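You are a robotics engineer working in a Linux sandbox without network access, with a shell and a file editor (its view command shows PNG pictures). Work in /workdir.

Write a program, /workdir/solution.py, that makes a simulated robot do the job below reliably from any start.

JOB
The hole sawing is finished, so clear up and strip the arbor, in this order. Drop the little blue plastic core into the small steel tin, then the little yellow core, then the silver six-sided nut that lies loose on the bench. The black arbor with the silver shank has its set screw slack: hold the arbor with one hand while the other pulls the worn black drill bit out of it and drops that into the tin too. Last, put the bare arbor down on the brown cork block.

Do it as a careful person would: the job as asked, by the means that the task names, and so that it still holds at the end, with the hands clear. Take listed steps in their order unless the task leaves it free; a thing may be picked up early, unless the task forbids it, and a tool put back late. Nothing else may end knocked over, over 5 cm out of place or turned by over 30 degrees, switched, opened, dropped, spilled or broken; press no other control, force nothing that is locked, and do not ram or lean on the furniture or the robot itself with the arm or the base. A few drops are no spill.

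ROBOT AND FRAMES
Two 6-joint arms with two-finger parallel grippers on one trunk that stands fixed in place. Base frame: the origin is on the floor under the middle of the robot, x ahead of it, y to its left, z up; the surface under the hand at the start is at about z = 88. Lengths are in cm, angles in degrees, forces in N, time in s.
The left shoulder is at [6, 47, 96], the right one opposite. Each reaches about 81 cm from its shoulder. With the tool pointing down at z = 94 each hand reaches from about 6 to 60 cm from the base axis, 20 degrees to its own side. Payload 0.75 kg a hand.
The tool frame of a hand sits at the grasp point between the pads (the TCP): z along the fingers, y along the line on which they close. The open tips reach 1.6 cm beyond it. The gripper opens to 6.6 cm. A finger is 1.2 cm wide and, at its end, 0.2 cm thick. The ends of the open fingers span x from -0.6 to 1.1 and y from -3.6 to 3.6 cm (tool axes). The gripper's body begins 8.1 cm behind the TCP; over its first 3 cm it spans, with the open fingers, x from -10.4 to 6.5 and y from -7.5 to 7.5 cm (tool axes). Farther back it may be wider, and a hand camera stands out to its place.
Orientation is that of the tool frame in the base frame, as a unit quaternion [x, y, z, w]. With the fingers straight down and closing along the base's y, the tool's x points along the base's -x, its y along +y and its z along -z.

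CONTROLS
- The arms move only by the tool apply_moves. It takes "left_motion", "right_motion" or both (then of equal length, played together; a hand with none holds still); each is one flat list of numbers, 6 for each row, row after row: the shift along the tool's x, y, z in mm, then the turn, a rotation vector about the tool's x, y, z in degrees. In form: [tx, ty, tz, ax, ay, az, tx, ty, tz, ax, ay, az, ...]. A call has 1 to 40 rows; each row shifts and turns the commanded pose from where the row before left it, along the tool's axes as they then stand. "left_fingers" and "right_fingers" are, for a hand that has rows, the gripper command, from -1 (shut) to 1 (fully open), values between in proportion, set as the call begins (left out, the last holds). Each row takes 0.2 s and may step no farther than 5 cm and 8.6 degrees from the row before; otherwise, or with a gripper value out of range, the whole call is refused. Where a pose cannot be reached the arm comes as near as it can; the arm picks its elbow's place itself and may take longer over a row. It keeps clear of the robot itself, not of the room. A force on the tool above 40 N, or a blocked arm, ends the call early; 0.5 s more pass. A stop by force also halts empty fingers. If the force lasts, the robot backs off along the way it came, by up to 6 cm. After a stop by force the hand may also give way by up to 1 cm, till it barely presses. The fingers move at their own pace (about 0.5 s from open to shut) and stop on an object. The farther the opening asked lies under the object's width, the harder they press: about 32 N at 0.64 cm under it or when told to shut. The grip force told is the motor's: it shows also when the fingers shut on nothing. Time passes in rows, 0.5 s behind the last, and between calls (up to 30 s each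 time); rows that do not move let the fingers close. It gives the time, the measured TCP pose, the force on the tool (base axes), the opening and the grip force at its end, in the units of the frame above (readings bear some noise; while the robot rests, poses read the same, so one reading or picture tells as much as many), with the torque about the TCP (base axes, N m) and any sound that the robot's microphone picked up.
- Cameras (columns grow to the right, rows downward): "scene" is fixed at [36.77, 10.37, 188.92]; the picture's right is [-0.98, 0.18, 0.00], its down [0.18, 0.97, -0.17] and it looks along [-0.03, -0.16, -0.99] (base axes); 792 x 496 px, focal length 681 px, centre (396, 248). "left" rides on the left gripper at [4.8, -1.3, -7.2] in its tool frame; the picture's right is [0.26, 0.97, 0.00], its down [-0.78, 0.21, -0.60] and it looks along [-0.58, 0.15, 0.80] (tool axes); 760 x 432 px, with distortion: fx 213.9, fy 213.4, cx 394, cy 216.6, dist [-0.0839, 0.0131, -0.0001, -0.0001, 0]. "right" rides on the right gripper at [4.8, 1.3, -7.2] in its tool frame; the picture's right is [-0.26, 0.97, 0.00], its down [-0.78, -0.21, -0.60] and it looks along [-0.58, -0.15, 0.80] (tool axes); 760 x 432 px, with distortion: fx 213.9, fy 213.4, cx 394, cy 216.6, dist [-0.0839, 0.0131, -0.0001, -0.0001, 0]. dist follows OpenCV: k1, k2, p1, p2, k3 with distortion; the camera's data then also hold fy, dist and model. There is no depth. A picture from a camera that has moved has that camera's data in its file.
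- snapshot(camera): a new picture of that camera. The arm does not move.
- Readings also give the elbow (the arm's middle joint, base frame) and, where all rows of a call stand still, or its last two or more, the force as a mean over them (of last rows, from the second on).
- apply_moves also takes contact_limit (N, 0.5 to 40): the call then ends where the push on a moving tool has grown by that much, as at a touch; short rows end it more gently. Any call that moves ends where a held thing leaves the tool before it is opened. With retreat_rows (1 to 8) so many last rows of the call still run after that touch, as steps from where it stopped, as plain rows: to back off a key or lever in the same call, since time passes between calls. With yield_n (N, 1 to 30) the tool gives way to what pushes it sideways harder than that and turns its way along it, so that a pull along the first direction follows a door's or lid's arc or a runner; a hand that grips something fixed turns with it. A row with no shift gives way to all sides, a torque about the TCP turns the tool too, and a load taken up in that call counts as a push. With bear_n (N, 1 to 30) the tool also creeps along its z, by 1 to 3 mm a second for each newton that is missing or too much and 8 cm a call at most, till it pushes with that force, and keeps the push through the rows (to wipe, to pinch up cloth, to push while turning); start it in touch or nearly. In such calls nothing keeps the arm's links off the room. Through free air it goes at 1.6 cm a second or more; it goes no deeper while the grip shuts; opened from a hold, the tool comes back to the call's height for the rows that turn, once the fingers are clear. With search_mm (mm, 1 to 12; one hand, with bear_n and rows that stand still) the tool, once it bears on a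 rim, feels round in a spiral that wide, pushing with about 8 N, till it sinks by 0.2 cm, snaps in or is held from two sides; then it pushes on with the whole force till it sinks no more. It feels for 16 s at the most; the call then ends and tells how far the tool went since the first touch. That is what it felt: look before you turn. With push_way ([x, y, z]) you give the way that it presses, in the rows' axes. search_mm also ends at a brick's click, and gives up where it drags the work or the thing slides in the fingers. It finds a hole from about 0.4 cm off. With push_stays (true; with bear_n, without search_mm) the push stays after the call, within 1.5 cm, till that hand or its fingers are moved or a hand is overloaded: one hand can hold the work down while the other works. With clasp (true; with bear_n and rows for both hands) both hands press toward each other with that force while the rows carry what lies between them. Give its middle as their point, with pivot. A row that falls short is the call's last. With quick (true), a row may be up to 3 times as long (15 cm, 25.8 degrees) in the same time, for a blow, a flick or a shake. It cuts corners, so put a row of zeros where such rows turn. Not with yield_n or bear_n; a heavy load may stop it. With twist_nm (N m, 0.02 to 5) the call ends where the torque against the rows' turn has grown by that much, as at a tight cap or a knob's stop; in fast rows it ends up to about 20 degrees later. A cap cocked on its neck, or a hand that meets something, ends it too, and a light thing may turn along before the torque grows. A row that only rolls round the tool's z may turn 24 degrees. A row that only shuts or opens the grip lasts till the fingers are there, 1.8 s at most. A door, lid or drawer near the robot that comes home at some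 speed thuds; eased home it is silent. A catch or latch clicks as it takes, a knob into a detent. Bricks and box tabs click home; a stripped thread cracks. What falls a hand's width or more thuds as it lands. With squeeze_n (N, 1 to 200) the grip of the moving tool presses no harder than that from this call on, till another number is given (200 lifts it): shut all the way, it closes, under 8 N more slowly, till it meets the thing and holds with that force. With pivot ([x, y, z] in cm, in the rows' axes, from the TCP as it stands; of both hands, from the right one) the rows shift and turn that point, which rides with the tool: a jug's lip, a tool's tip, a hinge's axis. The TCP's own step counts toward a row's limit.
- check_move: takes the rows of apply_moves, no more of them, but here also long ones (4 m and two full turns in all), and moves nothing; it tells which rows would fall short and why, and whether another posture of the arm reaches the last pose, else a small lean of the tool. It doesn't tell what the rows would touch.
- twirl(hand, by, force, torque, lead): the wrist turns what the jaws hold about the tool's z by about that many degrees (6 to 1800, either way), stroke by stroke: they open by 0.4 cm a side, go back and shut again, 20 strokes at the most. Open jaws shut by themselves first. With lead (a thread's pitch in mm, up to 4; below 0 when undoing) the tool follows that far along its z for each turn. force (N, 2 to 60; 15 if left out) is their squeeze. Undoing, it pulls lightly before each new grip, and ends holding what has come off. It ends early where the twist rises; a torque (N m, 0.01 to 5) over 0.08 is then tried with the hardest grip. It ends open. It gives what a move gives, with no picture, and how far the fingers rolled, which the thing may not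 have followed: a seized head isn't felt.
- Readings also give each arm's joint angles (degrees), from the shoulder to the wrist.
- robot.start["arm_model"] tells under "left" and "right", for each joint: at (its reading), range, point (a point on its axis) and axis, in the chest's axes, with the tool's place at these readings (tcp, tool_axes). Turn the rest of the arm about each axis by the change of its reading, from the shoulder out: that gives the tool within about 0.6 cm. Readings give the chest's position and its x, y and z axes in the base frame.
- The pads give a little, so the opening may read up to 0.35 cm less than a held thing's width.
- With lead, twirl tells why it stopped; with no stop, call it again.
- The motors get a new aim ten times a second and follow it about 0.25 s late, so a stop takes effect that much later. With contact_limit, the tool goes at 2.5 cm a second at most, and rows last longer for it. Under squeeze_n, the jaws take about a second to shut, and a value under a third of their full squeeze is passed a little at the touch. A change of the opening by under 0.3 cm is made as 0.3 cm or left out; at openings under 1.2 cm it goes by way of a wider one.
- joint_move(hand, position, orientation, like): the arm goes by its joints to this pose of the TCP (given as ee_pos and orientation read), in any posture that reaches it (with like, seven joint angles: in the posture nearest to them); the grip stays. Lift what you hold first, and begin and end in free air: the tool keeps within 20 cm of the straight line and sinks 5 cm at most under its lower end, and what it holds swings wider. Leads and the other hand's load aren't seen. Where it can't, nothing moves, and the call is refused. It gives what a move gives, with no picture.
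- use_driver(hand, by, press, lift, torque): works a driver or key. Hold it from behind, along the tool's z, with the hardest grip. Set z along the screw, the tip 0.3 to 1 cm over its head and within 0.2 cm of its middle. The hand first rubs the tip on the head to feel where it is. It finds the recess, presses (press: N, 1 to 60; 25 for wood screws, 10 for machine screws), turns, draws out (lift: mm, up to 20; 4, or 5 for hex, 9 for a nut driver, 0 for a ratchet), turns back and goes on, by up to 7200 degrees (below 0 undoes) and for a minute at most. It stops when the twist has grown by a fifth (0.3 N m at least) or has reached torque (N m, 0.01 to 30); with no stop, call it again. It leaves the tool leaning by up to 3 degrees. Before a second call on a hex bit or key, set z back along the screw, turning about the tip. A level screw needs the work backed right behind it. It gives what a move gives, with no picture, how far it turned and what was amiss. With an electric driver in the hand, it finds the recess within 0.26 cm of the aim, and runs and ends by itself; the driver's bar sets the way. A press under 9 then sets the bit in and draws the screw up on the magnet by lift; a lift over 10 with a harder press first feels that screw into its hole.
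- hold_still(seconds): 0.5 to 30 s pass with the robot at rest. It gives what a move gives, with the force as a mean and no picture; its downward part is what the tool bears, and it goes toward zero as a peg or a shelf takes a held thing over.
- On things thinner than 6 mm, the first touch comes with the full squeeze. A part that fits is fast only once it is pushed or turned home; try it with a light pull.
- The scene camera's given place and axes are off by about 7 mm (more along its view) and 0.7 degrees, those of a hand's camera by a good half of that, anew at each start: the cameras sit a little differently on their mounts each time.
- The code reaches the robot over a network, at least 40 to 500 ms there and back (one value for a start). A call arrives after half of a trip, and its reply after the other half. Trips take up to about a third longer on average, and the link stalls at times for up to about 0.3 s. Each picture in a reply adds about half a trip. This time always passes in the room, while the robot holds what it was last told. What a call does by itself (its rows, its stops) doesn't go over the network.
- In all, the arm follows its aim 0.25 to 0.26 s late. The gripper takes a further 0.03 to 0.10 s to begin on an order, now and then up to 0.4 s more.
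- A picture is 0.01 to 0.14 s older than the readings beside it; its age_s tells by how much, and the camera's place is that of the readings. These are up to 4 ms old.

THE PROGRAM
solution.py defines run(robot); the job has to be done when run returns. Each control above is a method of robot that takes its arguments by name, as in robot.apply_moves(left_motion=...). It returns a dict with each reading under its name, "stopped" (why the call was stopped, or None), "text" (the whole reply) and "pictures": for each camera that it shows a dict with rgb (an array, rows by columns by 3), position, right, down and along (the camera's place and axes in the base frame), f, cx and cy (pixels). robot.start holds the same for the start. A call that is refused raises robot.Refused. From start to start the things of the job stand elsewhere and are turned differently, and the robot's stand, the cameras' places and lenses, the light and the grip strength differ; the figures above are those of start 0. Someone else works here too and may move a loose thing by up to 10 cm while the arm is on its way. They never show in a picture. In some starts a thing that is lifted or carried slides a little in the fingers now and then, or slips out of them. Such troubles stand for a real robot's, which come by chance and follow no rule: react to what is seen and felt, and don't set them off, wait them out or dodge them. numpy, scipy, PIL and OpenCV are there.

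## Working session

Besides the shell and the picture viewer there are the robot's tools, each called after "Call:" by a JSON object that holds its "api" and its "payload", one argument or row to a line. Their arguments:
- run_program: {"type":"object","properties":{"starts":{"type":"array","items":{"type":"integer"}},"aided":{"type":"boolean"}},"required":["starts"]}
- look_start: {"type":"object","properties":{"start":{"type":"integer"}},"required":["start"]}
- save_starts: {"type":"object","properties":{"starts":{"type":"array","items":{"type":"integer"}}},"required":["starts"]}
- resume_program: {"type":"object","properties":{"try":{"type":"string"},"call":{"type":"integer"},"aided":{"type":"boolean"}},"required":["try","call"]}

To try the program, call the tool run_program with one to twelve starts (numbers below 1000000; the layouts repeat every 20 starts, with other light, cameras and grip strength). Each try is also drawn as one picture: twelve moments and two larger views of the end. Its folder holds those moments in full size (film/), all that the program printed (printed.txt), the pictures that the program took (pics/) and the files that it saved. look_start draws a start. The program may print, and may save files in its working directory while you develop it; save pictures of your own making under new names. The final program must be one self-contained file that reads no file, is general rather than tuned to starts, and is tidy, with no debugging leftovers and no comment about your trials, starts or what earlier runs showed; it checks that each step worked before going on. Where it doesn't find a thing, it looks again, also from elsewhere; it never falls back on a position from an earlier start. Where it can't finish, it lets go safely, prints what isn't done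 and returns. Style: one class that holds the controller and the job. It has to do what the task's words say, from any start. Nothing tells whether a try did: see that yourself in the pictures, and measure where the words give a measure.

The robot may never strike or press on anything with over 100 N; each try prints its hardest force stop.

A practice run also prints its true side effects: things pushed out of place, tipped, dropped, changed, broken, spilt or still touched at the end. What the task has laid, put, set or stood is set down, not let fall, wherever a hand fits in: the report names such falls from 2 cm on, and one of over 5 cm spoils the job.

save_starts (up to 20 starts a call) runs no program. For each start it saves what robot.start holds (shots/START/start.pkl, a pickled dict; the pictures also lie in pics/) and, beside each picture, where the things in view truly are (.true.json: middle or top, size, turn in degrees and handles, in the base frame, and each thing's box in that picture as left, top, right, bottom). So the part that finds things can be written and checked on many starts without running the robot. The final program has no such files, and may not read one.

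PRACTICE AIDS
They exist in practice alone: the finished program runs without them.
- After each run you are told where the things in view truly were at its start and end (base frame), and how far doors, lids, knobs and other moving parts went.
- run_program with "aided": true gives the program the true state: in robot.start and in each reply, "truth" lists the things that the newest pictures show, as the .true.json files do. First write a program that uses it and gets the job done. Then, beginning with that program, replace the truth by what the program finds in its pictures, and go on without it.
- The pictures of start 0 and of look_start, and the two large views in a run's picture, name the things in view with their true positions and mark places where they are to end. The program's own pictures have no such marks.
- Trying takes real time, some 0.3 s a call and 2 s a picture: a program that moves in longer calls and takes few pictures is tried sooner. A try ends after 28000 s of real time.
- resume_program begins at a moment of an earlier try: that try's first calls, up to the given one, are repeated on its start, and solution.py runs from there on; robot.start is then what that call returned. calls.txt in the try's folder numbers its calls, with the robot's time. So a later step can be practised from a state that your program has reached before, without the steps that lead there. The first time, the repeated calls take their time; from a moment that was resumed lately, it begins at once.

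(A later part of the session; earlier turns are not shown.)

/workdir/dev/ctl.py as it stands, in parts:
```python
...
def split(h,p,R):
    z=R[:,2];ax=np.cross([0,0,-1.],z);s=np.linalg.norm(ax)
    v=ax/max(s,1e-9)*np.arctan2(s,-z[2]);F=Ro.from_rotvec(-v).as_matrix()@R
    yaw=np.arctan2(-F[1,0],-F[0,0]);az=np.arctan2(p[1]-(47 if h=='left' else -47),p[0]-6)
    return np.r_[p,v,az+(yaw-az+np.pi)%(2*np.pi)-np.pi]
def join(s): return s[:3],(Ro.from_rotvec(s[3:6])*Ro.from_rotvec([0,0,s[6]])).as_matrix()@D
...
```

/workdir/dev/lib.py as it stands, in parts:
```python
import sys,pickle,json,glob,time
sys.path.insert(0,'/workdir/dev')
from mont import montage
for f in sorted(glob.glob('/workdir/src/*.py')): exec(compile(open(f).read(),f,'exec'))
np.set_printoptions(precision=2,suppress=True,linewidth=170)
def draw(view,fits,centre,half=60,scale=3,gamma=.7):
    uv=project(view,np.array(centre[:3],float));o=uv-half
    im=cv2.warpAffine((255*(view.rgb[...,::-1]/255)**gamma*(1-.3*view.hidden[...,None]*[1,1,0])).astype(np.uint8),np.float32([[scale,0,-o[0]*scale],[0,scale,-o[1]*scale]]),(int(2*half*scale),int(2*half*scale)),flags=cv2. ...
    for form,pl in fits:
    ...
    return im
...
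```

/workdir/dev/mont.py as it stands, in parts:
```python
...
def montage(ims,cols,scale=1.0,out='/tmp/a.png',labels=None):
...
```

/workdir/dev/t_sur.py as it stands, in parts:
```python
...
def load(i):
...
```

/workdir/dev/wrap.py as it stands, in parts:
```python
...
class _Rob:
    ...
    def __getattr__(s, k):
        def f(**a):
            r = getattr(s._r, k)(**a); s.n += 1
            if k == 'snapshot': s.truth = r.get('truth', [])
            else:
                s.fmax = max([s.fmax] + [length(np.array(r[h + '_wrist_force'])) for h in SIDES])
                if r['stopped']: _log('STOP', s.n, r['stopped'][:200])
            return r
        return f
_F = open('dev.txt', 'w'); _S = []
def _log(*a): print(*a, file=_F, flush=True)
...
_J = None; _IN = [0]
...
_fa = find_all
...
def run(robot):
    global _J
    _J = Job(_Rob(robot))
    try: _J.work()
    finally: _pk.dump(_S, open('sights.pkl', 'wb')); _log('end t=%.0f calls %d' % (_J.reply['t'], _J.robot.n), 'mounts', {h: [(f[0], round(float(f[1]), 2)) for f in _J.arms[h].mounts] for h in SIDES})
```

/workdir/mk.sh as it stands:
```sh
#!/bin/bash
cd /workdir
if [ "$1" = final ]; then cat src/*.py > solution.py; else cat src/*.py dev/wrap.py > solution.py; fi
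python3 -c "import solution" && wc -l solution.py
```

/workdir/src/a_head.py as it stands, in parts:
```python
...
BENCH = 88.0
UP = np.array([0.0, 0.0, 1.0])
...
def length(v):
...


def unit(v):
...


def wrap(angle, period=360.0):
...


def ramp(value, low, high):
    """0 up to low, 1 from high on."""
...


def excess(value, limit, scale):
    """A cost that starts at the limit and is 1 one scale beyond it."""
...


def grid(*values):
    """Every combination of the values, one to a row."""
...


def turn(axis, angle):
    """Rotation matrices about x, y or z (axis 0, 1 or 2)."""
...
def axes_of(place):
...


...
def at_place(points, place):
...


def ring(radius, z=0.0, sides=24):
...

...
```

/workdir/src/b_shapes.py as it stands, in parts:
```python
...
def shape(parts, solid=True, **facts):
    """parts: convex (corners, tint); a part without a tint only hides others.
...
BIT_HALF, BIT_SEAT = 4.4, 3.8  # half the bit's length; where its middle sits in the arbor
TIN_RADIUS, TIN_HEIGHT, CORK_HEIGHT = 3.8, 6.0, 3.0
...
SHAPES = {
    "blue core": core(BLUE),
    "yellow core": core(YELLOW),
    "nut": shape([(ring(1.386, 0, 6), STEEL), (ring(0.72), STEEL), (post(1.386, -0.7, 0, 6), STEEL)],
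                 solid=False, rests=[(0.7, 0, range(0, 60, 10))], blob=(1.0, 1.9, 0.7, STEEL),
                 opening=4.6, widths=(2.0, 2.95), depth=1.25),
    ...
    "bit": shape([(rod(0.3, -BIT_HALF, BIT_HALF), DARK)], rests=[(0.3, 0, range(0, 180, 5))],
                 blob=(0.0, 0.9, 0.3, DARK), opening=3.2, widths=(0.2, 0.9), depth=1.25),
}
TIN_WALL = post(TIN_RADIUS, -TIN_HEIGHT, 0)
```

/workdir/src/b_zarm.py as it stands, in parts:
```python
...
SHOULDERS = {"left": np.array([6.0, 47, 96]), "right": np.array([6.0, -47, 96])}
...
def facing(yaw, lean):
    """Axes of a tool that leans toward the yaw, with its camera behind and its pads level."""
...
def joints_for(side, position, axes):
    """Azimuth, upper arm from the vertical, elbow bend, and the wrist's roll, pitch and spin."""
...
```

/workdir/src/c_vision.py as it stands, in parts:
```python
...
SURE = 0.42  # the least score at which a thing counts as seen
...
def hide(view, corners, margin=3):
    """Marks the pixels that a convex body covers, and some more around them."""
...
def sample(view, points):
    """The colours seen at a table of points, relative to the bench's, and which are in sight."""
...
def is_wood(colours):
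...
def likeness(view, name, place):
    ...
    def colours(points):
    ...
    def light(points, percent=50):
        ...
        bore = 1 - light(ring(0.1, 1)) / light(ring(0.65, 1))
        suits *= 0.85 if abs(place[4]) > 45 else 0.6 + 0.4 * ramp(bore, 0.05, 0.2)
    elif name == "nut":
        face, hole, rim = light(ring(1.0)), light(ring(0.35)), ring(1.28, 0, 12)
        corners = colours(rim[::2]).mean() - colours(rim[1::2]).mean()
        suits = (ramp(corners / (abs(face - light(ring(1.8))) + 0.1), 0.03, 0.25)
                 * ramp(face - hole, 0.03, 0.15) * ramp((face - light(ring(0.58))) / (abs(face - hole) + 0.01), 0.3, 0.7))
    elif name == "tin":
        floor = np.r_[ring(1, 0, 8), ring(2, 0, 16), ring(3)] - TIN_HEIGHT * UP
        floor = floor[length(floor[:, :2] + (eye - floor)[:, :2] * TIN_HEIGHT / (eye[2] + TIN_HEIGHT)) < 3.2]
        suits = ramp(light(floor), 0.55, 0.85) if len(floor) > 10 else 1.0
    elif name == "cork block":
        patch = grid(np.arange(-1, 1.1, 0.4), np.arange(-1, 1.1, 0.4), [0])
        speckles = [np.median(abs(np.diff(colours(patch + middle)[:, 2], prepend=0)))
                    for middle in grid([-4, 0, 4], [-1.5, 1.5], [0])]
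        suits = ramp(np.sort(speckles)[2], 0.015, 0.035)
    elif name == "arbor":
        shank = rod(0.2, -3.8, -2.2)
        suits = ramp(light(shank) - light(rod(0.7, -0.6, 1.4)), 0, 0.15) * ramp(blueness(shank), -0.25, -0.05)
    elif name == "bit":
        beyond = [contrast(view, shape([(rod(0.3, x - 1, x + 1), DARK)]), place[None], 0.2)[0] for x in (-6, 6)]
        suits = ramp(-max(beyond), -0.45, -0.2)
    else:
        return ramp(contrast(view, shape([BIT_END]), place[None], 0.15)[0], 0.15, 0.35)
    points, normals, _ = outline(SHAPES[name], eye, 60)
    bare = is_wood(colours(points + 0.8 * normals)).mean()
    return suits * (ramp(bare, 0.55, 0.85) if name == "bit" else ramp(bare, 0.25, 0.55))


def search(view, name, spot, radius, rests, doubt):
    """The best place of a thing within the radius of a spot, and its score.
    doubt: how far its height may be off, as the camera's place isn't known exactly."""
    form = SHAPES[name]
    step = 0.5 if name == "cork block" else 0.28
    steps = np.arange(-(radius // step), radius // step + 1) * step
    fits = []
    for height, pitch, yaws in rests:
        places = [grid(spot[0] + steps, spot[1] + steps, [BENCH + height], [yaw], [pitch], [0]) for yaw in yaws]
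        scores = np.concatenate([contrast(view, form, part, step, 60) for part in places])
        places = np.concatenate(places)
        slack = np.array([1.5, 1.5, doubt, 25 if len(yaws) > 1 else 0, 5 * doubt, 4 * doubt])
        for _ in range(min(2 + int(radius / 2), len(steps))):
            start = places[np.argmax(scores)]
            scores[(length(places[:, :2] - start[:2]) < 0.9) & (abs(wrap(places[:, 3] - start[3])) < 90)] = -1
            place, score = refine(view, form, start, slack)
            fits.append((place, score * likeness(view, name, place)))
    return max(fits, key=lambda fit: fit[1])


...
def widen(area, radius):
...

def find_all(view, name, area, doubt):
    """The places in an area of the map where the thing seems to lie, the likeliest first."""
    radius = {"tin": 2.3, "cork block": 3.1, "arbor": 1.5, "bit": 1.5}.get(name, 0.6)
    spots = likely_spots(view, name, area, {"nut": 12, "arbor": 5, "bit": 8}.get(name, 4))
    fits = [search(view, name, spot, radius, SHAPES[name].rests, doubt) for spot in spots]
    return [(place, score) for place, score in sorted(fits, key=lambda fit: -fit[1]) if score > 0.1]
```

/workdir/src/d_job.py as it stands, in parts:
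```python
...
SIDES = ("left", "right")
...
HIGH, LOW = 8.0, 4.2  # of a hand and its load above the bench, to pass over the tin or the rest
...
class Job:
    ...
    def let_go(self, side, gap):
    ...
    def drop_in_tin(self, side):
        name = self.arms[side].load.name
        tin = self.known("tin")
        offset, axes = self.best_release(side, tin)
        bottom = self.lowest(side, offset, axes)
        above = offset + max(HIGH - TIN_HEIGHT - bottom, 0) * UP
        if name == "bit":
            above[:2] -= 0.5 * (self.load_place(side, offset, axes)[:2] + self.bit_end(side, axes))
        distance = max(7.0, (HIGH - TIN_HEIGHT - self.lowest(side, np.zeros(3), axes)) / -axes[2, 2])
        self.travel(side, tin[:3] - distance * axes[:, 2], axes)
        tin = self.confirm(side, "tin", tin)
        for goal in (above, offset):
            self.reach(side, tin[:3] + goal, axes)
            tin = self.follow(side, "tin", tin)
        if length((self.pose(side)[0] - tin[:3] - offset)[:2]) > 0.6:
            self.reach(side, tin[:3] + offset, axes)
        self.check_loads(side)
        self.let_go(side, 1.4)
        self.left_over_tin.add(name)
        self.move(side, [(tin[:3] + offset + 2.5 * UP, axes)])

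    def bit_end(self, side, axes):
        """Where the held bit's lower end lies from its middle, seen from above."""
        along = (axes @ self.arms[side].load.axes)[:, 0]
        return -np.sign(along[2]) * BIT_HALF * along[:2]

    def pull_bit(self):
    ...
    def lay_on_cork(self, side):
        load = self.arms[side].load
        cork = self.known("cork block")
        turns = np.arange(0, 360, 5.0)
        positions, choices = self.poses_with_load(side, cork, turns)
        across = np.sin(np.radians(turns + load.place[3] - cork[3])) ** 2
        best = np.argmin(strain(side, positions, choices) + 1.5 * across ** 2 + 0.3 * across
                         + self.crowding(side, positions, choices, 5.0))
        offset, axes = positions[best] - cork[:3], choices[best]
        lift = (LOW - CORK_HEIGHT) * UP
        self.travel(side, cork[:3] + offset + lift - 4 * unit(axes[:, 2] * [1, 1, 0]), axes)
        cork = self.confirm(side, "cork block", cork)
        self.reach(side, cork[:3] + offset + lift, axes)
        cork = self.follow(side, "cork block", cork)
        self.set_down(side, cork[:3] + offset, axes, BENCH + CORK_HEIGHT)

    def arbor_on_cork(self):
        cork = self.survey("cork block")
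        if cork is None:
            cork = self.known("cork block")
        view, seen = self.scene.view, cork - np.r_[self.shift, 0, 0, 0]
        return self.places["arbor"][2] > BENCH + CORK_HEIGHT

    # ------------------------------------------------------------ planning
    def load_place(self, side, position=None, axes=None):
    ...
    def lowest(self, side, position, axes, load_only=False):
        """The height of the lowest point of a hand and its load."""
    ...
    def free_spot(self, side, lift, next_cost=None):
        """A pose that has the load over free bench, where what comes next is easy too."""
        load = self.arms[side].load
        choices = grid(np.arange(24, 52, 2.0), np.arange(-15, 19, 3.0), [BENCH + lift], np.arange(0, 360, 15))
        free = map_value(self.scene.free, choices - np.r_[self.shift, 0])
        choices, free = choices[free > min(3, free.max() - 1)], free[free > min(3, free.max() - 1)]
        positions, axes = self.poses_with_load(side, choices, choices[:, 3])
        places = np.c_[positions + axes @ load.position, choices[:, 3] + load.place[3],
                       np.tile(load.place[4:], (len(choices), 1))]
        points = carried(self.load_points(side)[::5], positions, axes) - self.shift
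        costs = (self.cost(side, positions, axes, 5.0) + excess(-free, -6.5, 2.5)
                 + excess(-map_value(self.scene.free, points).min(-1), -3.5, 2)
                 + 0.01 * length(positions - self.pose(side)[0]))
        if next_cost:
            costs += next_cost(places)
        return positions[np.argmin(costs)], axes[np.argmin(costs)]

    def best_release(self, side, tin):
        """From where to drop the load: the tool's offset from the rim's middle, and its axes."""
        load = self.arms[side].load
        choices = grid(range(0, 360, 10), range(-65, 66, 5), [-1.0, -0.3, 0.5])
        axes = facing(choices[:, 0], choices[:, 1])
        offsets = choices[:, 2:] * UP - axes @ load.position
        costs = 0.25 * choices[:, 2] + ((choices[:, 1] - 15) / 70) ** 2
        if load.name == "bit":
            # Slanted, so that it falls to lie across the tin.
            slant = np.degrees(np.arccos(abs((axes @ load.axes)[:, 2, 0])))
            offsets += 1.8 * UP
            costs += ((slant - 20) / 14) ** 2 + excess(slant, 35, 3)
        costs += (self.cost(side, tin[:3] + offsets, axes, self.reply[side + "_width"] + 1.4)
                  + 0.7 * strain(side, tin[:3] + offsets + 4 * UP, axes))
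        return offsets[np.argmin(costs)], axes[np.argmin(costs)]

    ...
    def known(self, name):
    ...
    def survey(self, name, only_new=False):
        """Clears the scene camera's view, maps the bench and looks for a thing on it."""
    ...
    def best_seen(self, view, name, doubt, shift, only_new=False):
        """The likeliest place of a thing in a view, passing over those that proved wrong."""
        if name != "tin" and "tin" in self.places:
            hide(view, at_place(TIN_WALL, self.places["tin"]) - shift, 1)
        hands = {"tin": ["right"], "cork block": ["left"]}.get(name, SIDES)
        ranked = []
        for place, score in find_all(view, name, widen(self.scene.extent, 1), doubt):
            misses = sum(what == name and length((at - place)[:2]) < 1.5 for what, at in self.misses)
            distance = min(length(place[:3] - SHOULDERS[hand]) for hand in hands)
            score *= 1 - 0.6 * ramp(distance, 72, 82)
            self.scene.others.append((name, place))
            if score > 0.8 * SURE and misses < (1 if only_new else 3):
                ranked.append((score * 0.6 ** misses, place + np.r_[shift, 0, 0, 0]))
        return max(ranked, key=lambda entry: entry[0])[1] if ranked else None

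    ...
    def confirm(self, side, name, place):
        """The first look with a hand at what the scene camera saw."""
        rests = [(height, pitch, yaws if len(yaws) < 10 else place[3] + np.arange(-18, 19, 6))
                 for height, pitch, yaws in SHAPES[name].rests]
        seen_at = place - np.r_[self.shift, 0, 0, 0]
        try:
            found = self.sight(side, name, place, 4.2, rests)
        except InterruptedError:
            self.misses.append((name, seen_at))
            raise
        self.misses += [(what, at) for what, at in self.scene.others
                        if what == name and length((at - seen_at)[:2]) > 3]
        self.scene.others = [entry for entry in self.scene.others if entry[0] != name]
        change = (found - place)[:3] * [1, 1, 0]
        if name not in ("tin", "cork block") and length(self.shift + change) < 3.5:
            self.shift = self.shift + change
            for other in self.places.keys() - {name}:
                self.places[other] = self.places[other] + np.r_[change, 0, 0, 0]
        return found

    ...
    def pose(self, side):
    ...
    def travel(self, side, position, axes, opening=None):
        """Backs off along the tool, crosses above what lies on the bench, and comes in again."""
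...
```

```bash
cd /workdir; cut -c1-170 runs/008_start17/dev.txt
```

```text
0 t=0 survey blue core Fmax 0
   5 all tin [('0.76', [51, -6]), ('0.44', [50, -28]), ('0.41', [54, -34]), ('0.14', [57, -26])] err [-0.9 -0.3  0. ]
   5 all cork block [('0.97', [43, 25]), ('0.36', [61, -22]), ('0.31', [25, -32]), ('0.17', [25, 9])] err [-0.8 -0.1 -0. ]
   5 all blue core [('0.91', [29, 3])] err [-0.9 -0.3  0. ]
5 t=11 pick right blue core Fmax 14
5 t=11 best_grip right blue core Fmax 0
   -> [28.9  3.2 89.9] yaw 30 lean 20 strain 0.00 crowd 0.00
   7 sight blue core 0.80 like 1.00 [29.4  3.2 88.4  0.   0.3  1. ] d [ 0.5  0.1 -0.6] err [-0.4 -0.3 -0.6]
7 t=18 best_grip right blue core Fmax 5
   -> [29.4  3.2 89.3] yaw 30 lean 20 strain 0.00 crowd 0.00
   9 sight blue core 0.00 like 0.00 [30.6  4.6 88.5  0.   0.1  0. ] d [1.1 1.3 0. ] err [-1.9 -3.9 -0.5]
!! sight the right hand does not see the blue core where it was
9 t=21 survey blue core Fmax 8
   12 all tin [('0.76', [51, -6]), ('0.44', [50, -28]), ('0.44', [54, -34]), ('0.16', [59, -25])] err [-0.9 -0.3  0. ]
   12 all cork block [('0.97', [43, 25]), ('0.37', [61, -22]), ('0.28', [25, -33]), ('0.20', [25, 14])] err [-0.8 -0.1 -0. ]
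   12 all blue core [('0.92', [32, 8])] err [-0.9 -0.3 -0. ]
12 t=27 pick right blue core Fmax 13
12 t=27 best_grip right blue core Fmax 0
   -> [32.1  8.3 89.9] yaw 60 lean 25 strain 0.05 crowd 0.00
   14 sight blue core 0.77 like 1.00 [32.4  8.5 88.8  0.   1.2  0.9] d [ 0.2  0.2 -0.2] err [-0.1  0.  -0.2]
14 t=35 best_grip right blue core Fmax 15
   -> [32.3  8.5 89.6] yaw 60 lean 25 strain 0.08 crowd 0.00
   17 sight blue core 0.77 like 1.00 [32.7  8.5 88.8  0.   1.3  0.4] d [ 0.3 -0.1  0.1] err [ 0.2 -0.  -0.2]
   19 sight blue core 0.70 like 1.00 [32.9  8.4 88.9  0.   2.2  0.8] d [ 0.2 -0.1  0. ] err [ 0.4 -0.1 -0.1]
21 t=44 take_hold right blue core Fmax 25
   at [32.5  8.8 90. ] w 1.76 [ 0.5 -0.   1. ]
23 t=47 drop_in_tin right Fmax 25
23 t=47 best_release right Fmax 0
   -> [51.5 -5.8 95.7] yaw 40 lean 35 strain 0.00 crowd 0.06
   25 sight tin 0.82 like 1.00 [52.1 -6.  93.9 -0.   0.6  0.7] d [ 0.4 -0.3 -0.1] err [ 0.3 -0.2 -0.1]
   28 sight tin 0.84 like 1.00 [52.  -6.5 94.1  0.   2.   2. ] d [-0.1 -0.4  0.2] err [ 0.2 -0.7  0.1]
   31 sight tin 0.83 like 1.00 [52.  -6.5 94.1  0.   2.6  1.6] d [ 0. -0.  0.] err [ 0.2 -0.7  0.1]
31 t=57 let_go right Fmax 25
33 t=61 survey blue core Fmax 9
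   36 all tin [('0.75', [51, -6]), ('0.44', [50, -28]), ('0.41', [54, -34]), ('0.14', [57, -26])] err [-0.5 -0.3  0. ]
   36 all cork block [('0.97', [43, 25]), ('0.37', [61, -22]), ('0.31', [25, -33]), ('0.15', [25, 14])] err [-0.8 -0.1 -0. ]
   36 all blue core [] err 
36 t=68 survey yellow core Fmax 13
   37 all tin [('0.74', [51, -6]), ('0.44', [50, -28]), ('0.41', [54, -34]), ('0.14', [57, -26])] err [-0.9 -0.3  0. ]
   37 all cork block [('0.97', [43, 25]), ('0.35', [58, -21]), ('0.30', [25, -32]), ('0.14', [25, 14])] err [-0.7 -0.1 -0. ]
   37 all yellow core [('0.92', [40, -1]), ('0.34', [42, 30]), ('0.33', [45, 20]), ('0.29', [40, 21])] err [-0.7 -0.3  0. ]
37 t=68 pick right yellow core Fmax 0
37 t=68 best_grip right yellow core Fmax 0
   -> [40.6 -0.7 89.9] yaw 45 lean 20 strain 0.00 crowd 0.00
   39 sight yellow core 0.80 like 1.00 [40.3 -0.7 88.9 -0.   0.3  1.2] d [-0.3 -0.  -0.1] err [-0.3  0.  -0.1]
39 t=78 best_grip right yellow core Fmax 14
   -> [40.3 -0.7 89.7] yaw 45 lean 20 strain 0.00 crowd 0.00
   41 sight yellow core 0.80 like 1.00 [40.6 -0.8 88.8  0.  -0.2  1.4] d [ 0.3 -0.1 -0. ] err [ 0.  -0.1 -0.2]
   44 sight yellow core 0.76 like 1.00 [40.8 -0.9 88.9  0.   1.   0.9] d [ 0.2 -0.1  0.1] err [ 0.2 -0.2 -0.1]
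46 t=87 take_hold right yellow core Fmax 25
   at [40.6 -0.7 90. ] w 1.78 [ 0.3 -0.   1. ]
48 t=90 drop_in_tin right Fmax 11
48 t=90 best_release right Fmax 0
   -> [51.1 -6.  95.5] yaw 40 lean 35 strain 0.00 crowd 0.09
   50 sight tin 0.87 like 1.00 [52.  -6.  93.9  0.   1.8 -0. ] d [ 0.6 -0.3 -0.1] err [ 0.2 -0.2 -0.1]
   53 sight tin 0.84 like 1.00 [52.  -6.5 94.2  0.   2.5  1.4] d [-0.1 -0.4  0.3] err [ 0.2 -0.7  0.2]
   56 sight tin 0.82 like 1.00 [52.  -6.5 94.1  0.   2.3  1.1] d [ 0.1 -0.1 -0.1] err [ 0.2 -0.7  0.1]
56 t=99 let_go right Fmax 23
58 t=102 survey yellow core Fmax 22
   61 all tin [('0.75', [51, -6]), ('0.44', [50, -28]), ('0.44', [54, -34]), ('0.14', [57, -26])] err [-0.5 -0.3  0. ]
   61 all cork block [('0.97', [43, 25]), ('0.37', [61, -22]), ('0.29', [25, -34]), ('0.18', [25, 15])] err [-0.8 -0.1 -0. ]
   61 all yellow core [('0.34', [42, 30]), ('0.34', [45, 20]), ('0.30', [40, 21])] err [-11.4  34.1  -0.7]
61 t=109 survey nut Fmax 14
   62 all tin [('0.75', [51, -6]), ('0.44', [50, -28]), ('0.43', [54, -34]), ('0.14', [57, -26])] err [-0.5 -0.3  0. ]
   62 all cork block [('0.97', [43, 25]), ('0.36', [61, -22]), ('0.30', [25, -31]), ('0.10', [25, 15])] err [-0.8 -0.1 -0. ]
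   62 all nut [('0.99', [32, 13]), ('0.48', [44, 6])] err [-0.8 -0.2  0. ]
62 t=109 pick right nut Fmax 0
62 t=109 best_grip right nut Fmax 0
   -> [32.7 12.7 89.5] yaw 77 lean 40 strain 0.02 crowd 0.00
   64 sight nut 0.75 like 1.00 [33.6 13.3 89.  16.6 -1.5  1.3] d [ 0.8 -0.   0.3] err [0.5 0.1 0.3]
64 t=120 best_grip right nut Fmax 17
   -> [33.5 12.7 89.8] yaw 77 lean 40 strain 0.05 crowd 0.00
   67 sight nut 0.77 like 1.00 [33.6 13.  89.1 16.7 -0.7  1.4] d [ 0.  -0.2  0.1] err [ 0.5 -0.2  0.4]
   69 sight nut 0.69 like 0.89 [33.7 12.9 89.1 15.8 -0.3  0.7] d [ 0.1 -0.1  0. ] err [ 0.6 -0.3  0.4]
70 t=127 touch right Fmax 22
   at [33.6 12.5 90.3] w 4.56 [33.5 12.3 89.1]
73 t=130 take_hold right nut Fmax 18
   at [33.5 12.5 90.2] w 2.3 [0.4 0.  1.2]
75 t=133 drop_in_tin right Fmax 18
75 t=133 best_release right Fmax 0
   -> [52.2 -6.  95.7] yaw 30 lean 40 strain 0.00 crowd 0.08
   77 sight tin 0.86 like 1.00 [52.1 -6.4 93.7 -0.   2.  -0. ] d [-0.5 -0.5 -0.3] err [ 0.3 -0.6 -0.3]
   79 sight tin 0.86 like 1.00 [51.9 -6.7 94.   0.   3.6  0.6] d [-0.1 -0.3  0.3] err [ 0.1 -0.9  0. ]
   81 sight tin 0.84 like 1.00 [52.  -6.7 93.9  0.   2.6  0.6] d [ 0.1 -0.  -0.1] err [ 0.2 -0.9 -0.1]
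81 t=141 let_go right Fmax 20
83 t=145 survey nut Fmax 8
   86 all tin [('0.77', [51, -6]), ('0.44', [50, -28]), ('0.44', [54, -34]), ('0.14', [57, -26])] err [-0.9 -0.2  0. ]
   86 all cork block [('0.97', [43, 25]), ('0.37', [61, -22]), ('0.31', [25, -32]), ('0.18', [25, 14])] err [-0.8 -0.1 -0. ]
   86 all nut [('0.53', [44, 6])] err [-7.4 11.9 -2.3]
86 t=152 survey arbor Fmax 13
   87 all tin [('0.76', [51, -6]), ('0.44', [50, -28]), ('0.41', [54, -34]), ('0.14', [57, -26])] err [-0.9 -0.2  0. ]
   87 all cork block [('0.97', [43, 25]), ('0.37', [61, -22]), ('0.31', [25, -32]), ('0.15', [25, 14])] err [-0.8 -0.1 -0. ]
   87 all arbor [('0.79', [44, 5]), ('0.19', [20, 3])] err [-0.7 -0.7  0.1]
87 t=152 pick left arbor Fmax 0
87 t=152 best_grip left arbor Fmax 0
   -> [45.5  6.1 90.1] yaw -90 lean 30 strain 0.00 crowd 0.00
   89 sight arbor 0.71 like 1.00 [ 44.9   5.7  88.8 269.5  -9.6   0.1] d [-0.6  0.  -0.7] err [-0.1 -0.3 -0.6]
89 t=163 best_grip left arbor Fmax 19
   -> [44.9  6.1 89.4] yaw -90 lean 30 strain 0.00 crowd 0.00
   92 sight arbor 0.70 like 1.00 [ 44.8   5.4  88.8 268.9 -10.2   0.1] d [-0.1 -0.3  0. ] err [-0.2 -0.6 -0.6]
   95 sight arbor 0.68 like 1.00 [ 44.8   5.3  89.  269.6  -6.1   0. ] d [-0.  -0.   0.2] err [-0.2 -0.7 -0.4]
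96 t=170 take_hold left arbor Fmax 20
   at [44.8  5.6 89.6] w 2.43 [-0.1  0.   0.7]
98 t=174 pull_bit Fmax 13
98 t=174 free_spot left Fmax 0
   -> [44.   5.9 94.3] yaw -90 lean 30 strain 0.00 crowd 0.00
   101 sight arbor with bit 0.66 like 1.00 [ 44.6   6.   93.9 -87.5  -4.2  -1.3] d [0.5 0.6 1.8] err [0.2 0.  1.1]
   104 sight arbor with bit 0.71 like 1.00 [ 44.6   5.5  94.1 -87.3  -6.   -0.3] d [ 0.  -0.5  0.2] err [ 0.2 -0.5  1.2]
   106 sight arbor with bit 0.71 like 1.00 [ 44.6   5.4  94.1 -87.3  -6.    0.6] d [ 0.  -0.2 -0. ] err [ 0.2 -0.6  1.1]
107 t=191 take_hold right bit Fmax 22
   at [45.  -1.  94.6] w 0.27 [1.9 0.  1.8]
109 t=196 free_spot left Fmax 22
   -> [34.  18.1 94.3] yaw 75 lean 30 strain 0.00 crowd 0.00
110 t=205 drop_in_tin right Fmax 16
110 t=205 best_release right Fmax 0
   -> [50.9 -5.7 97.4] yaw -0 lean 60 strain 0.00 crowd 0.00
   112 sight tin 0.76 like 1.00 [54.  -1.9 94.7 -0.   1.3 -0.1] d [2.5 3.8 0.7] err [2.2 3.9 0.7]
   115 sight tin 0.28 like 1.00 [55.3 -1.6 94.7  0.   2.1 -1.5] d [ 1.3  0.2 -0. ] err [3.5 4.2 0.7]
!! sight the right hand does not see the tin where it was
115 t=216 drop_in_tin right Fmax 27
115 t=216 survey tin Fmax 0
115 t=216 free_spot right Fmax 0
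   -> [ 42.1 -13.2  93. ] yaw 138 lean -42 strain 0.00 crowd 0.00
   117 all tin [('0.74', [51, -6]), ('0.46', [50, -28]), ('0.40', [54, -34]), ('0.14', [57, -26])] err [-0.8 -0.3  0. ]
   117 all cork block [('0.98', [43, 25]), ('0.34', [61, -22]), ('0.12', [24, -39]), ('0.12', [43, 0])] err [-0.7 -0.1 -0. ]
117 t=224 best_release right Fmax 8
   -> [51.  -5.7 97.4] yaw -0 lean 60 strain 0.00 crowd 0.00
   119 sight tin 0.78 like 1.00 [50.6 -7.5 92.7 -0.   7.  -1.6] d [-1.  -1.8 -1.3] err [-1.2 -1.7 -1.3]
   121 sight tin 0.86 like 1.00 [52.  -7.4 92.9 -0.   3.4 -0.8] d [1.4 0.2 0.2] err [ 0.2 -1.6 -1.1]
   124 sight tin 0.92 like 1.00 [52.1 -7.4 93.3 -0.   3.3 -0.8] d [ 0.  -0.   0.4] err [ 0.3 -1.6 -0.7]
124 t=241 let_go right Fmax 18
126 t=244 survey bit Fmax 11
   129 all tin [('0.75', [51, -6]), ('0.44', [50, -28]), ('0.44', [54, -34]), ('0.11', [57, -26])] err [-0.9 -0.2  0. ]
   129 all cork block [('0.98', [43, 25]), ('0.36', [58, -21]), ('0.30', [25, -32]), ('0.23', [25, -16])] err [-0.8 -0.1  0. ]
   129 all bit [('0.13', [46, -10])] err [-2.9 -3.5 -5.2]
129 t=251 lay_on_cork left Fmax 13
   131 sight cork block 0.40 like 0.66 [44.6 25.7 91.2 80.5 -0.4  0. ] d [0.6 0.3 0.2] err [0.4 0.5 0.2]
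!! sight the left hand does not see the cork block where it was
131 t=257 lay_on_cork left Fmax 22
131 t=257 survey cork block Fmax 0
131 t=257 free_spot left Fmax 0
   -> [34.  18.1 94.3] yaw 75 lean 30 strain 0.00 crowd 0.00
   133 all tin [('0.76', [51, -6]), ('0.44', [50, -28]), ('0.42', [54, -34]), ('0.14', [59, -25])] err [-0.5 -0.3  0. ]
   133 all cork block [('0.97', [43, 25]), ('0.37', [61, -22]), ('0.29', [25, -34]), ('0.24', [25, -16])] err [-0.8 -0.1 -0. ]
   135 sight cork block 0.51 like 0.83 [44.5 25.7 91.3 81.5 -1.7  0.4] d [0.6 0.2 0.3] err [0.4 0.5 0.3]
   137 sight cork block 0.81 like 1.00 [44.5 25.6 91.  80.3 -2.1  0.4] d [-0.  -0.1 -0.3] err [ 0.4  0.4 -0. ]
137 t=267 set_down left Fmax 23
139 t=270 touch left Fmax 18
   at [44.7 25.5 93.9] w 2.35 [-0.1  0.   0.7]
141 t=272 let_go left Fmax 13
143 t=275 survey cork block Fmax 10
   146 all tin [('0.74', [51, -6]), ('0.44', [50, -28]), ('0.44', [54, -34]), ('0.14', [57, -26])] err [-0.9 -0.2  0. ]
   146 all cork block [('0.97', [43, 25]), ('0.36', [61, -22]), ('0.29', [25, -32]), ('0.15', [25, 14])] err [-0.8 -0.1 -0. ]
end t=284 calls 146 mounts {'left': [(array([-0.5,  0.3,  0.3]), 0.92)], 'right': [(array([-0. , -0.1,  0. ]), 0.91), (array([-0. , -0.1,  0. ]), 0.88), (array([-0. , -0.
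```

View /workdir/runs/008_start17/film.png

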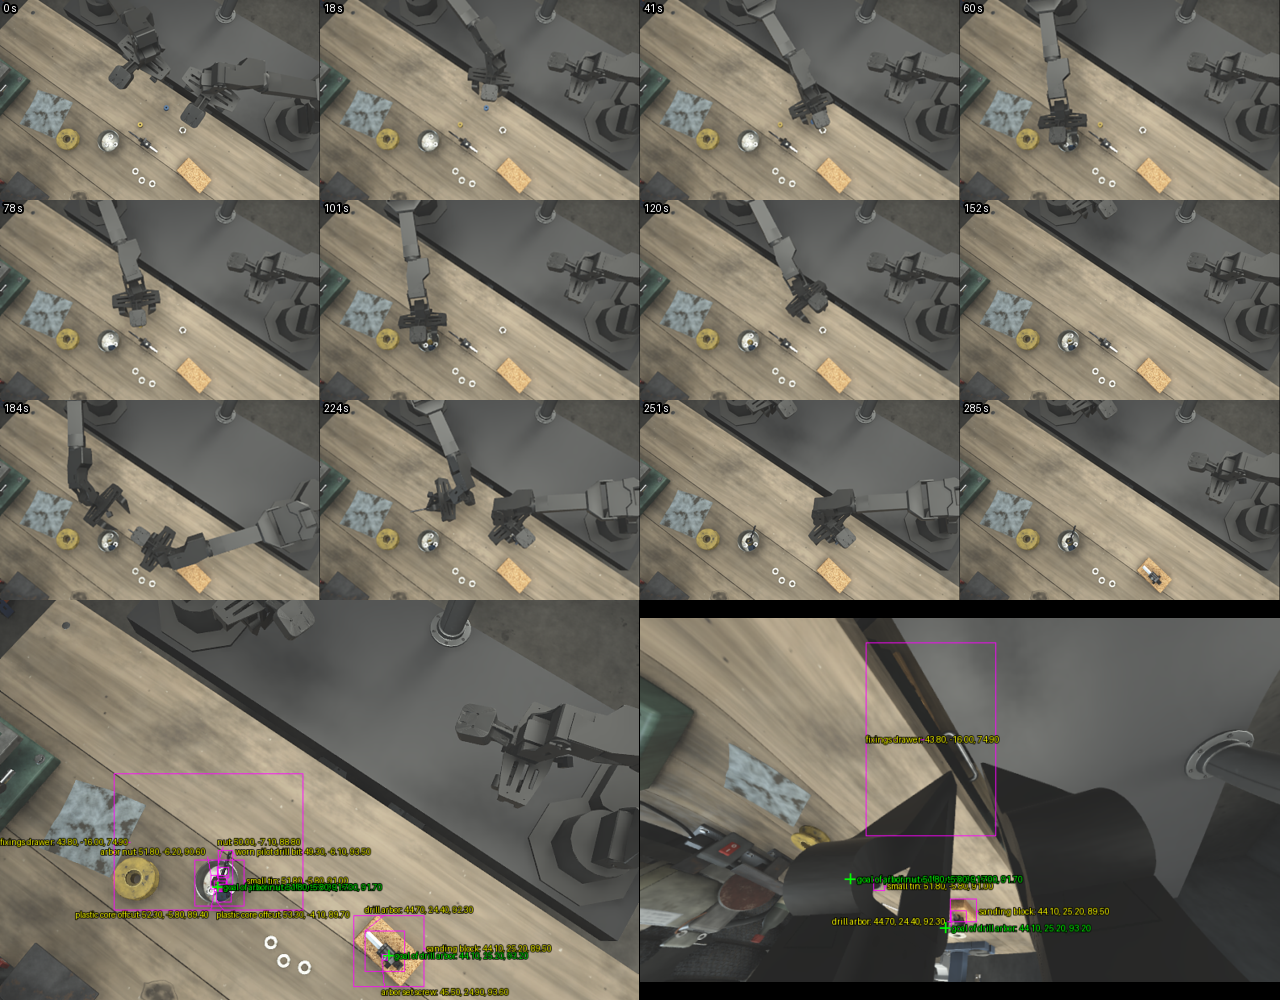

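```bash
cd /workdir/dev; cat > sv.py <<'E'
from lib import *
def loadS(d):
    S=pickle.load(open(glob.glob(f'/workdir/runs/{d}*/sights.pkl')[0] if not glob.glob(f'/workdir/runs/{d}/sights.pkl') else f'/workdir/runs/{d}/sights.pkl','rb'))
    return S
def vw(s):
    v=SimpleNamespace(**s['view']);v.rgb=cv2.imdecode(v.rgb,1).astype(np.float32);v.hidden=np.unpackbits(v.hidden)[:v.rgb.size//3].reshape(v.rgb.shape[:2]).astype(np.float32);return v
def show(s,v=None,pl=None,px=150):
    v=v or vw(s);pl=s['place'] if pl is None else pl;n=s['name']
    half=min(230,213*{'tin':7,'cork block':10,'arbor':7,'arbor with bit':9,'bit':7}.get(n,3)/length(pl[:3]-v.position))
    return draw(v,[(SHAPES[n],pl)],pl,half,px/half)
if __name__=='__main__':
    ims=[];L=[]
    for a in sys.argv[1:]:
        d,ns=a.split(':');S=loadS(d)
        for s in S:
            if str(s['n']) in ns.split(',') or s['name'] in ns.split(','): ims.append(show(s));L.append(f"{d[-9:]} {s['n']} {s['score']:.2f}")
    montage(ims,4,labels=L)
E
python3 sv.py 008_start17:106,112,115,119,121,124,131,135,137,69,19,81
```

```text
(no output)
```

View /tmp/a.png

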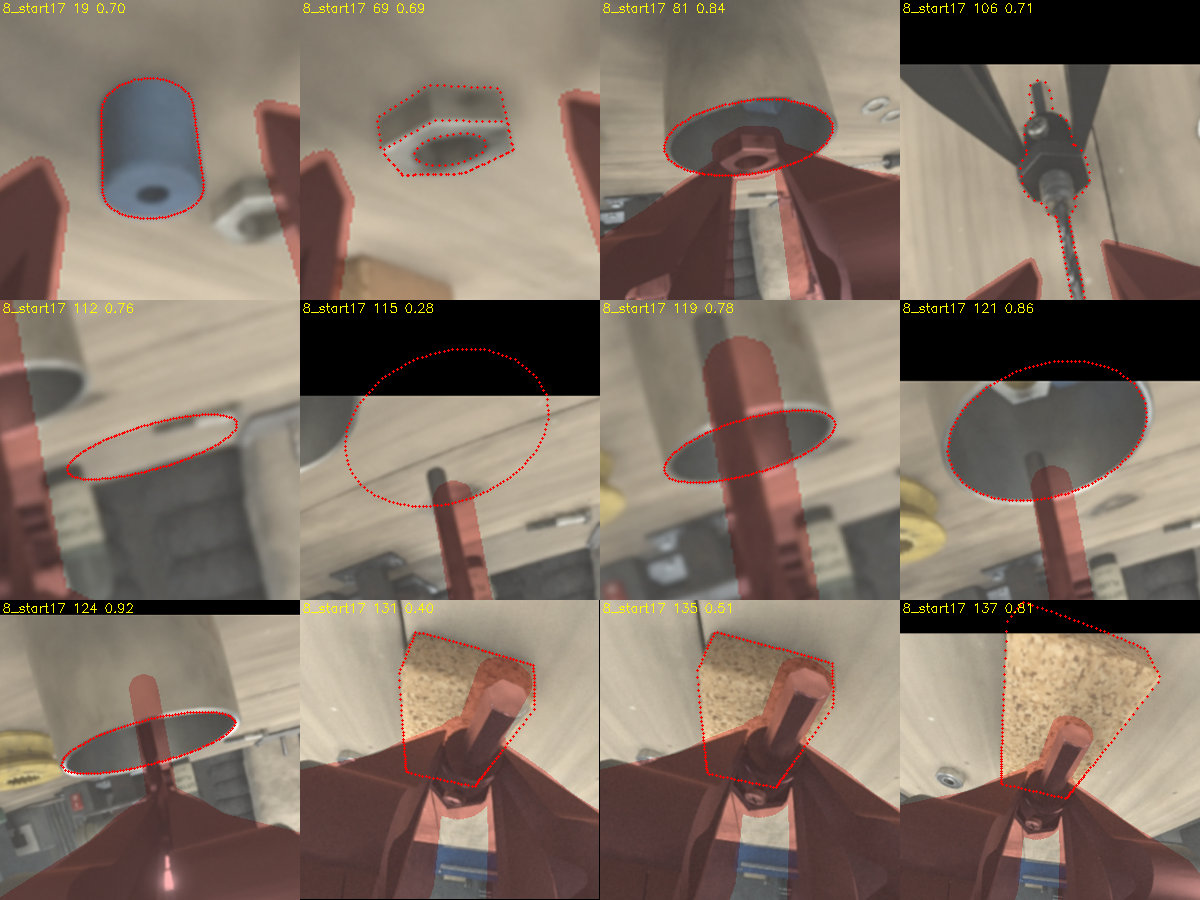

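```bash
cd /workdir; python3 - <<'E'
def sub(f,a,b):
    s=open(f).read();assert s.count(a)==1,(a,s.count(a));open(f,'w').write(s.replace(a,b))
V='src/c_vision.py';J='src/d_job.py';B='src/b_shapes.py'
sub(B,"widths=(0.2, 0.9)","widths=(0.14, 0.9)")
sub(V,'''        floor = np.r_[ring(1, 0, 8), ring(2, 0, 16), ring(3)] - TIN_HEIGHT * UP
        floor = floor[length(floor[:, :2] + (eye - floor)[:, :2] * TIN_HEIGHT / (eye[2] + TIN_HEIGHT)) < 3.2]
        suits = ramp(light(floor), 0.55, 0.85) if len(floor) > 10 else 1.0
''','''        mouth = np.r_[ring(1, 0, 8), ring(2, 0, 16), ring(2.9)]
        below = length((mouth + (mouth - eye) * TIN_HEIGHT / max(eye[2], 0.1))[:, :2])
        floor, wall = mouth[below < 3.2], mouth[below > 4.2]
        suits = ((ramp(light(floor), 0.55, 0.85) if len(floor) > 14 else 1)
                 * (ramp(-light(wall, 70), -1.0, -0.85) if len(wall) > 14 else 1))
''')
sub(V,'''        speckles = [np.median(abs(np.diff(colours(patch + middle)[:, 2], prepend=0)))
                    for middle in grid([-4, 0, 4], [-1.5, 1.5], [0])]
        suits = ramp(np.sort(speckles)[2], 0.015, 0.035)
''','''        found, seen = sample(view, at_place(patch, place) + at_place(grid([-4, 0, 4], [-1.5, 1.5], [0]), place)[:, None] - place[:3])
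        speckles = np.median(abs(np.diff(found[..., 2])), 1)[seen.mean(1) > 0.7]
        suits = ramp(np.percentile(speckles, 40), 0.015, 0.03) if len(speckles) else 0.8
''')
sub(V,'''    bare = is_wood(colours(points + 0.8 * normals)).mean()
''','''    bare = is_wood(colours(points + 0.8 * normals)).mean()
    if name == "arbor" and place[2] > BENCH + CORK_HEIGHT:
        return suits
''')
sub(V,'''def find_all(view, name, area, doubt):
    """The places in an area of the map where the thing seems to lie, the likeliest first."""
''','''def find_all(view, name, area, doubt):
    """The places in an area of the map where the thing seems to lie, the likeliest first."""
''')
sub(J,'''        bottom = self.lowest(side, offset, axes)
        above = offset + max(HIGH - TIN_HEIGHT - bottom, 0) * UP
        if name == "bit":
            above[:2] -= 0.5 * (self.load_place(side, offset, axes)[:2] + self.bit_end(side, axes))
        distance = max(7.0, (HIGH - TIN_HEIGHT - self.lowest(side, np.zeros(3), axes)) / -axes[2, 2])
        self.travel(side, tin[:3] - distance * axes[:, 2], axes)
        tin = self.confirm(side, "tin", tin)
''','''        above = offset + max(HIGH - TIN_HEIGHT - self.lowest(side, offset, axes), 0) * UP
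        if name == "bit":
            above -= 0.7 * (offset + self.low_end(side, axes)) * [1, 1, 0]
        lean = np.degrees(np.arcsin(-axes[2, 0]))
        steep = axes @ turn(1, lean - np.clip(lean, -40, 40))
        distance = max(7.0, (HIGH - TIN_HEIGHT - self.lowest(side, np.zeros(3), steep)) / -steep[2, 2])
        self.travel(side, tin[:3] - distance * steep[:, 2], steep)
        tin = self.confirm(side, "tin", tin)
''')
sub(J,'''    def bit_end(self, side, axes):
        """Where the held bit's lower end lies from its middle, seen from above."""
        along = (axes @ self.arms[side].load.axes)[:, 0]
        return -np.sign(along[2]) * BIT_HALF * along[:2]
''','''    def low_end(self, side, axes):
        """Where the held bit's lower end lies from the TCP."""
        load = self.arms[side].load
        along = (axes @ load.axes)[..., 0]
        return axes @ load.position - np.sign(along[..., 2:]) * BIT_HALF * along
''')
sub(J,'''        offsets = choices[:, 2:] * UP - axes @ load.position
        costs = 0.25 * choices[:, 2] + ((choices[:, 1] - 15) / 70) ** 2
        if load.name == "bit":
            # Slanted, so that it falls to lie across the tin.
            slant = np.degrees(np.arccos(abs((axes @ load.axes)[:, 2, 0])))
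            offsets += 1.8 * UP
            costs += ((slant - 20) / 14) ** 2 + excess(slant, 35, 3)
''','''        outward = unit((tin[:3] - SHOULDERS[side]) * [1, 1, 0])
        costs = 0.25 * choices[:, 2] + ((choices[:, 1] - 15) / 70) ** 2
        if load.name == "bit":
            # Slanted and with its foot at the far wall, so that it falls to lie across the tin.
            along = unit(self.low_end(side, axes) - axes @ load.position)
            slant = np.degrees(np.arccos(-along[:, 2]))
            toward = unit(along * [1, 1, 0])
            offsets = 2.4 * toward + (choices[:, 2:] - 2.2) * UP - self.low_end(side, axes)
            costs += ((slant - 20) / 12) ** 2 + excess(slant, 35, 3) + 0.5 * (1 - toward @ outward)
        else:
            # Side by side in the near half, which leaves room for the bit's foot.
            aside = {"blue core": 0.9, "yellow core": -0.9}.get(load.name, 0) * np.cross(UP, outward)
            offsets = aside - 0.7 * outward + choices[:, 2:] * UP - axes @ load.position
''')
sub(J,"self.let_go(side, 1.4)","self.let_go(side, 1.2)")
sub(J,'"_width"] + 1.4)','"_width"] + 1.2)')
sub(J,"lift - 4 * unit(","lift - 1.5 * unit(")
sub(J,'''        cork = self.survey("cork block")
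        if cork is None:
            cork = self.known("cork block")
        view, seen = self.scene.view, cork - np.r_[self.shift, 0, 0, 0]
        return self.places["arbor"][2] > BENCH + CORK_HEIGHT
''','''        arbor = self.survey("arbor")
        if arbor is None or "cork block" not in self.places:
            return False
        cork = self.places["cork block"]
        return all(abs((arbor - cork)[:3] @ axes_of(cork)) < [4.8, 2.6, 2.5])
''')
sub(J,'''        if name != "tin" and "tin" in self.places:
            hide(view, at_place(TIN_WALL, self.places["tin"]) - shift, 1)
        hands = {"tin": ["right"], "cork block": ["left"]}.get(name, SIDES)
        ranked = []
        for place, score in find_all(view, name, widen(self.scene.extent, 1), doubt):
''','''        fits = []
        if name != "tin" and "tin" in self.places:
            hide(view, at_place(TIN_WALL, self.places["tin"]) - shift, 1)
        if name not in ("tin", "cork block") and "cork block" in self.places:
            cork = self.places["cork block"]
            if name == "arbor":
                rests = [(height + CORK_HEIGHT, pitch, yaws) for height, pitch, yaws in SHAPES[name].rests]
                fits.append(search(view, name, cork[:3] - shift, 4.0, rests, doubt))
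            hide(view, at_place(SHAPES["cork block"].corners, cork) - shift, 1)
        hands = {"tin": ["right"], "cork block": ["left"]}.get(name, SIDES)
        ranked = []
        for place, score in fits + find_all(view, name, widen(self.scene.extent, 1), doubt):
''')
sub(J,"            if score > 0.8 * SURE and misses < (1 if only_new else 3):","            if (score > 0.5 and not misses) if only_new else (score > SURE and misses < 3):")
sub(J,'''        rests = [(height, pitch, yaws if len(yaws) < 10 else place[3] + np.arange(-18, 19, 6))
                 for height, pitch, yaws in SHAPES[name].rests]
''','''        rests = SHAPES[name].rests
        if name in ("arbor", "bit", "cork block"):
            rests = [(place[2] - BENCH, rests[0][1], place[3] + np.arange(-18, 19, 6))]
''')
sub(J,"+ 0.01 * length(positions - self.pose(side)[0]))","+ 0.01 * length(positions - self.pose(side)[0])\n                 + 0.1 * length((axes - self.pose(side)[1]).reshape(-1, 9)))")
W='dev/wrap.py'
sub(W,'''def find_all(view, name, area, doubt):
    r = _fa(view, name, area, doubt); _log(''','''_LAST = {}
def find_all(view, name, area, doubt):
    r = _fa(view, name, area, doubt)
    if name in ('tin', 'cork block') and r and name in _LAST and length(_LAST[name] - r[0][0][:3]) < 1: return r
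    if r: _LAST[name] = r[0][0][:3]
    _log(''')
sub(W,"            if k == 'snapshot': s.truth = r.get('truth', [])","            if k == 'snapshot':\n                s.truth = r.get('truth', [])\n                _T.update({t['name']: (t['centre'], t.get('tilt')) for t in s.truth if 'centre' in t})")
sub(W,"_F = open('dev.txt', 'w'); _S = []","_F = open('dev.txt', 'w'); _S = []; _T = {}")
sub(W,"_log('end t=%.0f calls %d' % (_J.reply['t'], _J.robot.n), 'mounts', {h: [(f[0], round(float(f[1]), 2)) for f in _J.arms[h].mounts] for h in SIDES})","_log('end t=%.0f calls %d' % (_J.reply['t'], _J.robot.n), 'mounts', {h: [round(float(f[1]), 2) for f in _J.arms[h].mounts] for h in SIDES}, [_T.get(n) for n in ('small tin', 'worn pilot drill bit', 'sanding block', 'drill arbor')])")
E
./mk.sh; rm -f dev.txt; cd dev; python3 - <<'E'
from lib import *
for y in(-150,-60,0,60,100):
    p=np.array([40,-10,95.]);A=facing(y,20);q=joints_for('right',p,A);print(y,q,np.degrees(np.arctan2(37,34))-q[5], np.degrees(np.arcsin(-(A@turn(1,5))[2,0])))
E
```

```text
1205 solution.py
-150 [  45.36   61.92   21.64    5.77  115.66 -163.02] 210.44425864281254 14.999999999999998
-60 [ 54.52  48.22  46.79 -18.16  93.4  114.78] -67.3609151958879 14.999999999999998
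0 [ 53.71  33.57  71.36 -17.85  64.05  60.02] -12.598165129123423 14.999999999999998
60 [ 45.46  29.28  78.01   6.13  53.45 -17.35] 64.7737419782261 14.999999999999998
100 [ 40.71  34.55  69.79  18.73  66.3  -65.47] 112.88656293146812 14.999999999999998
```

```bash
cd /workdir; cat > dev/summ.py <<'E'
import sys,glob,re,ast,numpy as np
for pre in sys.argv[1:]:
  for d in sorted(glob.glob(f'/workdir/runs/{pre}*')):
    L=open(d+'/dev.txt').read().split('\n');sc={};out=[];fm=0
    for i,l in enumerate(L):
        m=re.match(r'\s+(\d+) sight (.*?) (-?\d\.\d\d) like',l)
        if m: sc.setdefault(m[2],[]).append(float(m[3]))
        m=re.search(r'Fmax (\d+)',l)
        if m: fm=max(fm,int(m[1]))
        if l.startswith('!!'): out.append('  '+l[:90]+' | '+(L[i-1].strip()[:110] if 'sight' in l else L[i-1][:60]))
        if l.startswith('STOP') or 'look_around' in l: out.append('  '+l[:150])
        m=re.search(r'strain (\S+) crowd (\S+)',l)
        if m and (float(m[1])>1.3 or float(m[2])>1.0): out.append('  '+' '.join(L[i-1].split()[:1]+L[i-1].split()[2:-2])+l)
    e=[l for l in L if l.startswith('end')]
    fin=''
    if e:
        try:
            T=ast.literal_eval(e[0][e[0].index('}')+2:]);b=np.array(T[1][0])-T[0][0];a=np.array(T[3][0])-T[2][0]
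            fin=f'bit r{np.hypot(*b[:2]):.1f} z{b[2]+3:.1f} arbor r{np.hypot(*a[:2]):.1f} z{a[2]:.1f}'
        except Exception as x: fin='?'
    print(d.split('/')[-1],e[0].split('mounts')[0] if e else 'NO END',f'F{fm}',fin,'relays',sum(' set_down' in l for l in L)-1,'min',{k[:5]+k[10:]:min(v) for k,v in sc.items()})
    print('\n'.join(out)) if out else 0
E
```

```text
(no output)
```

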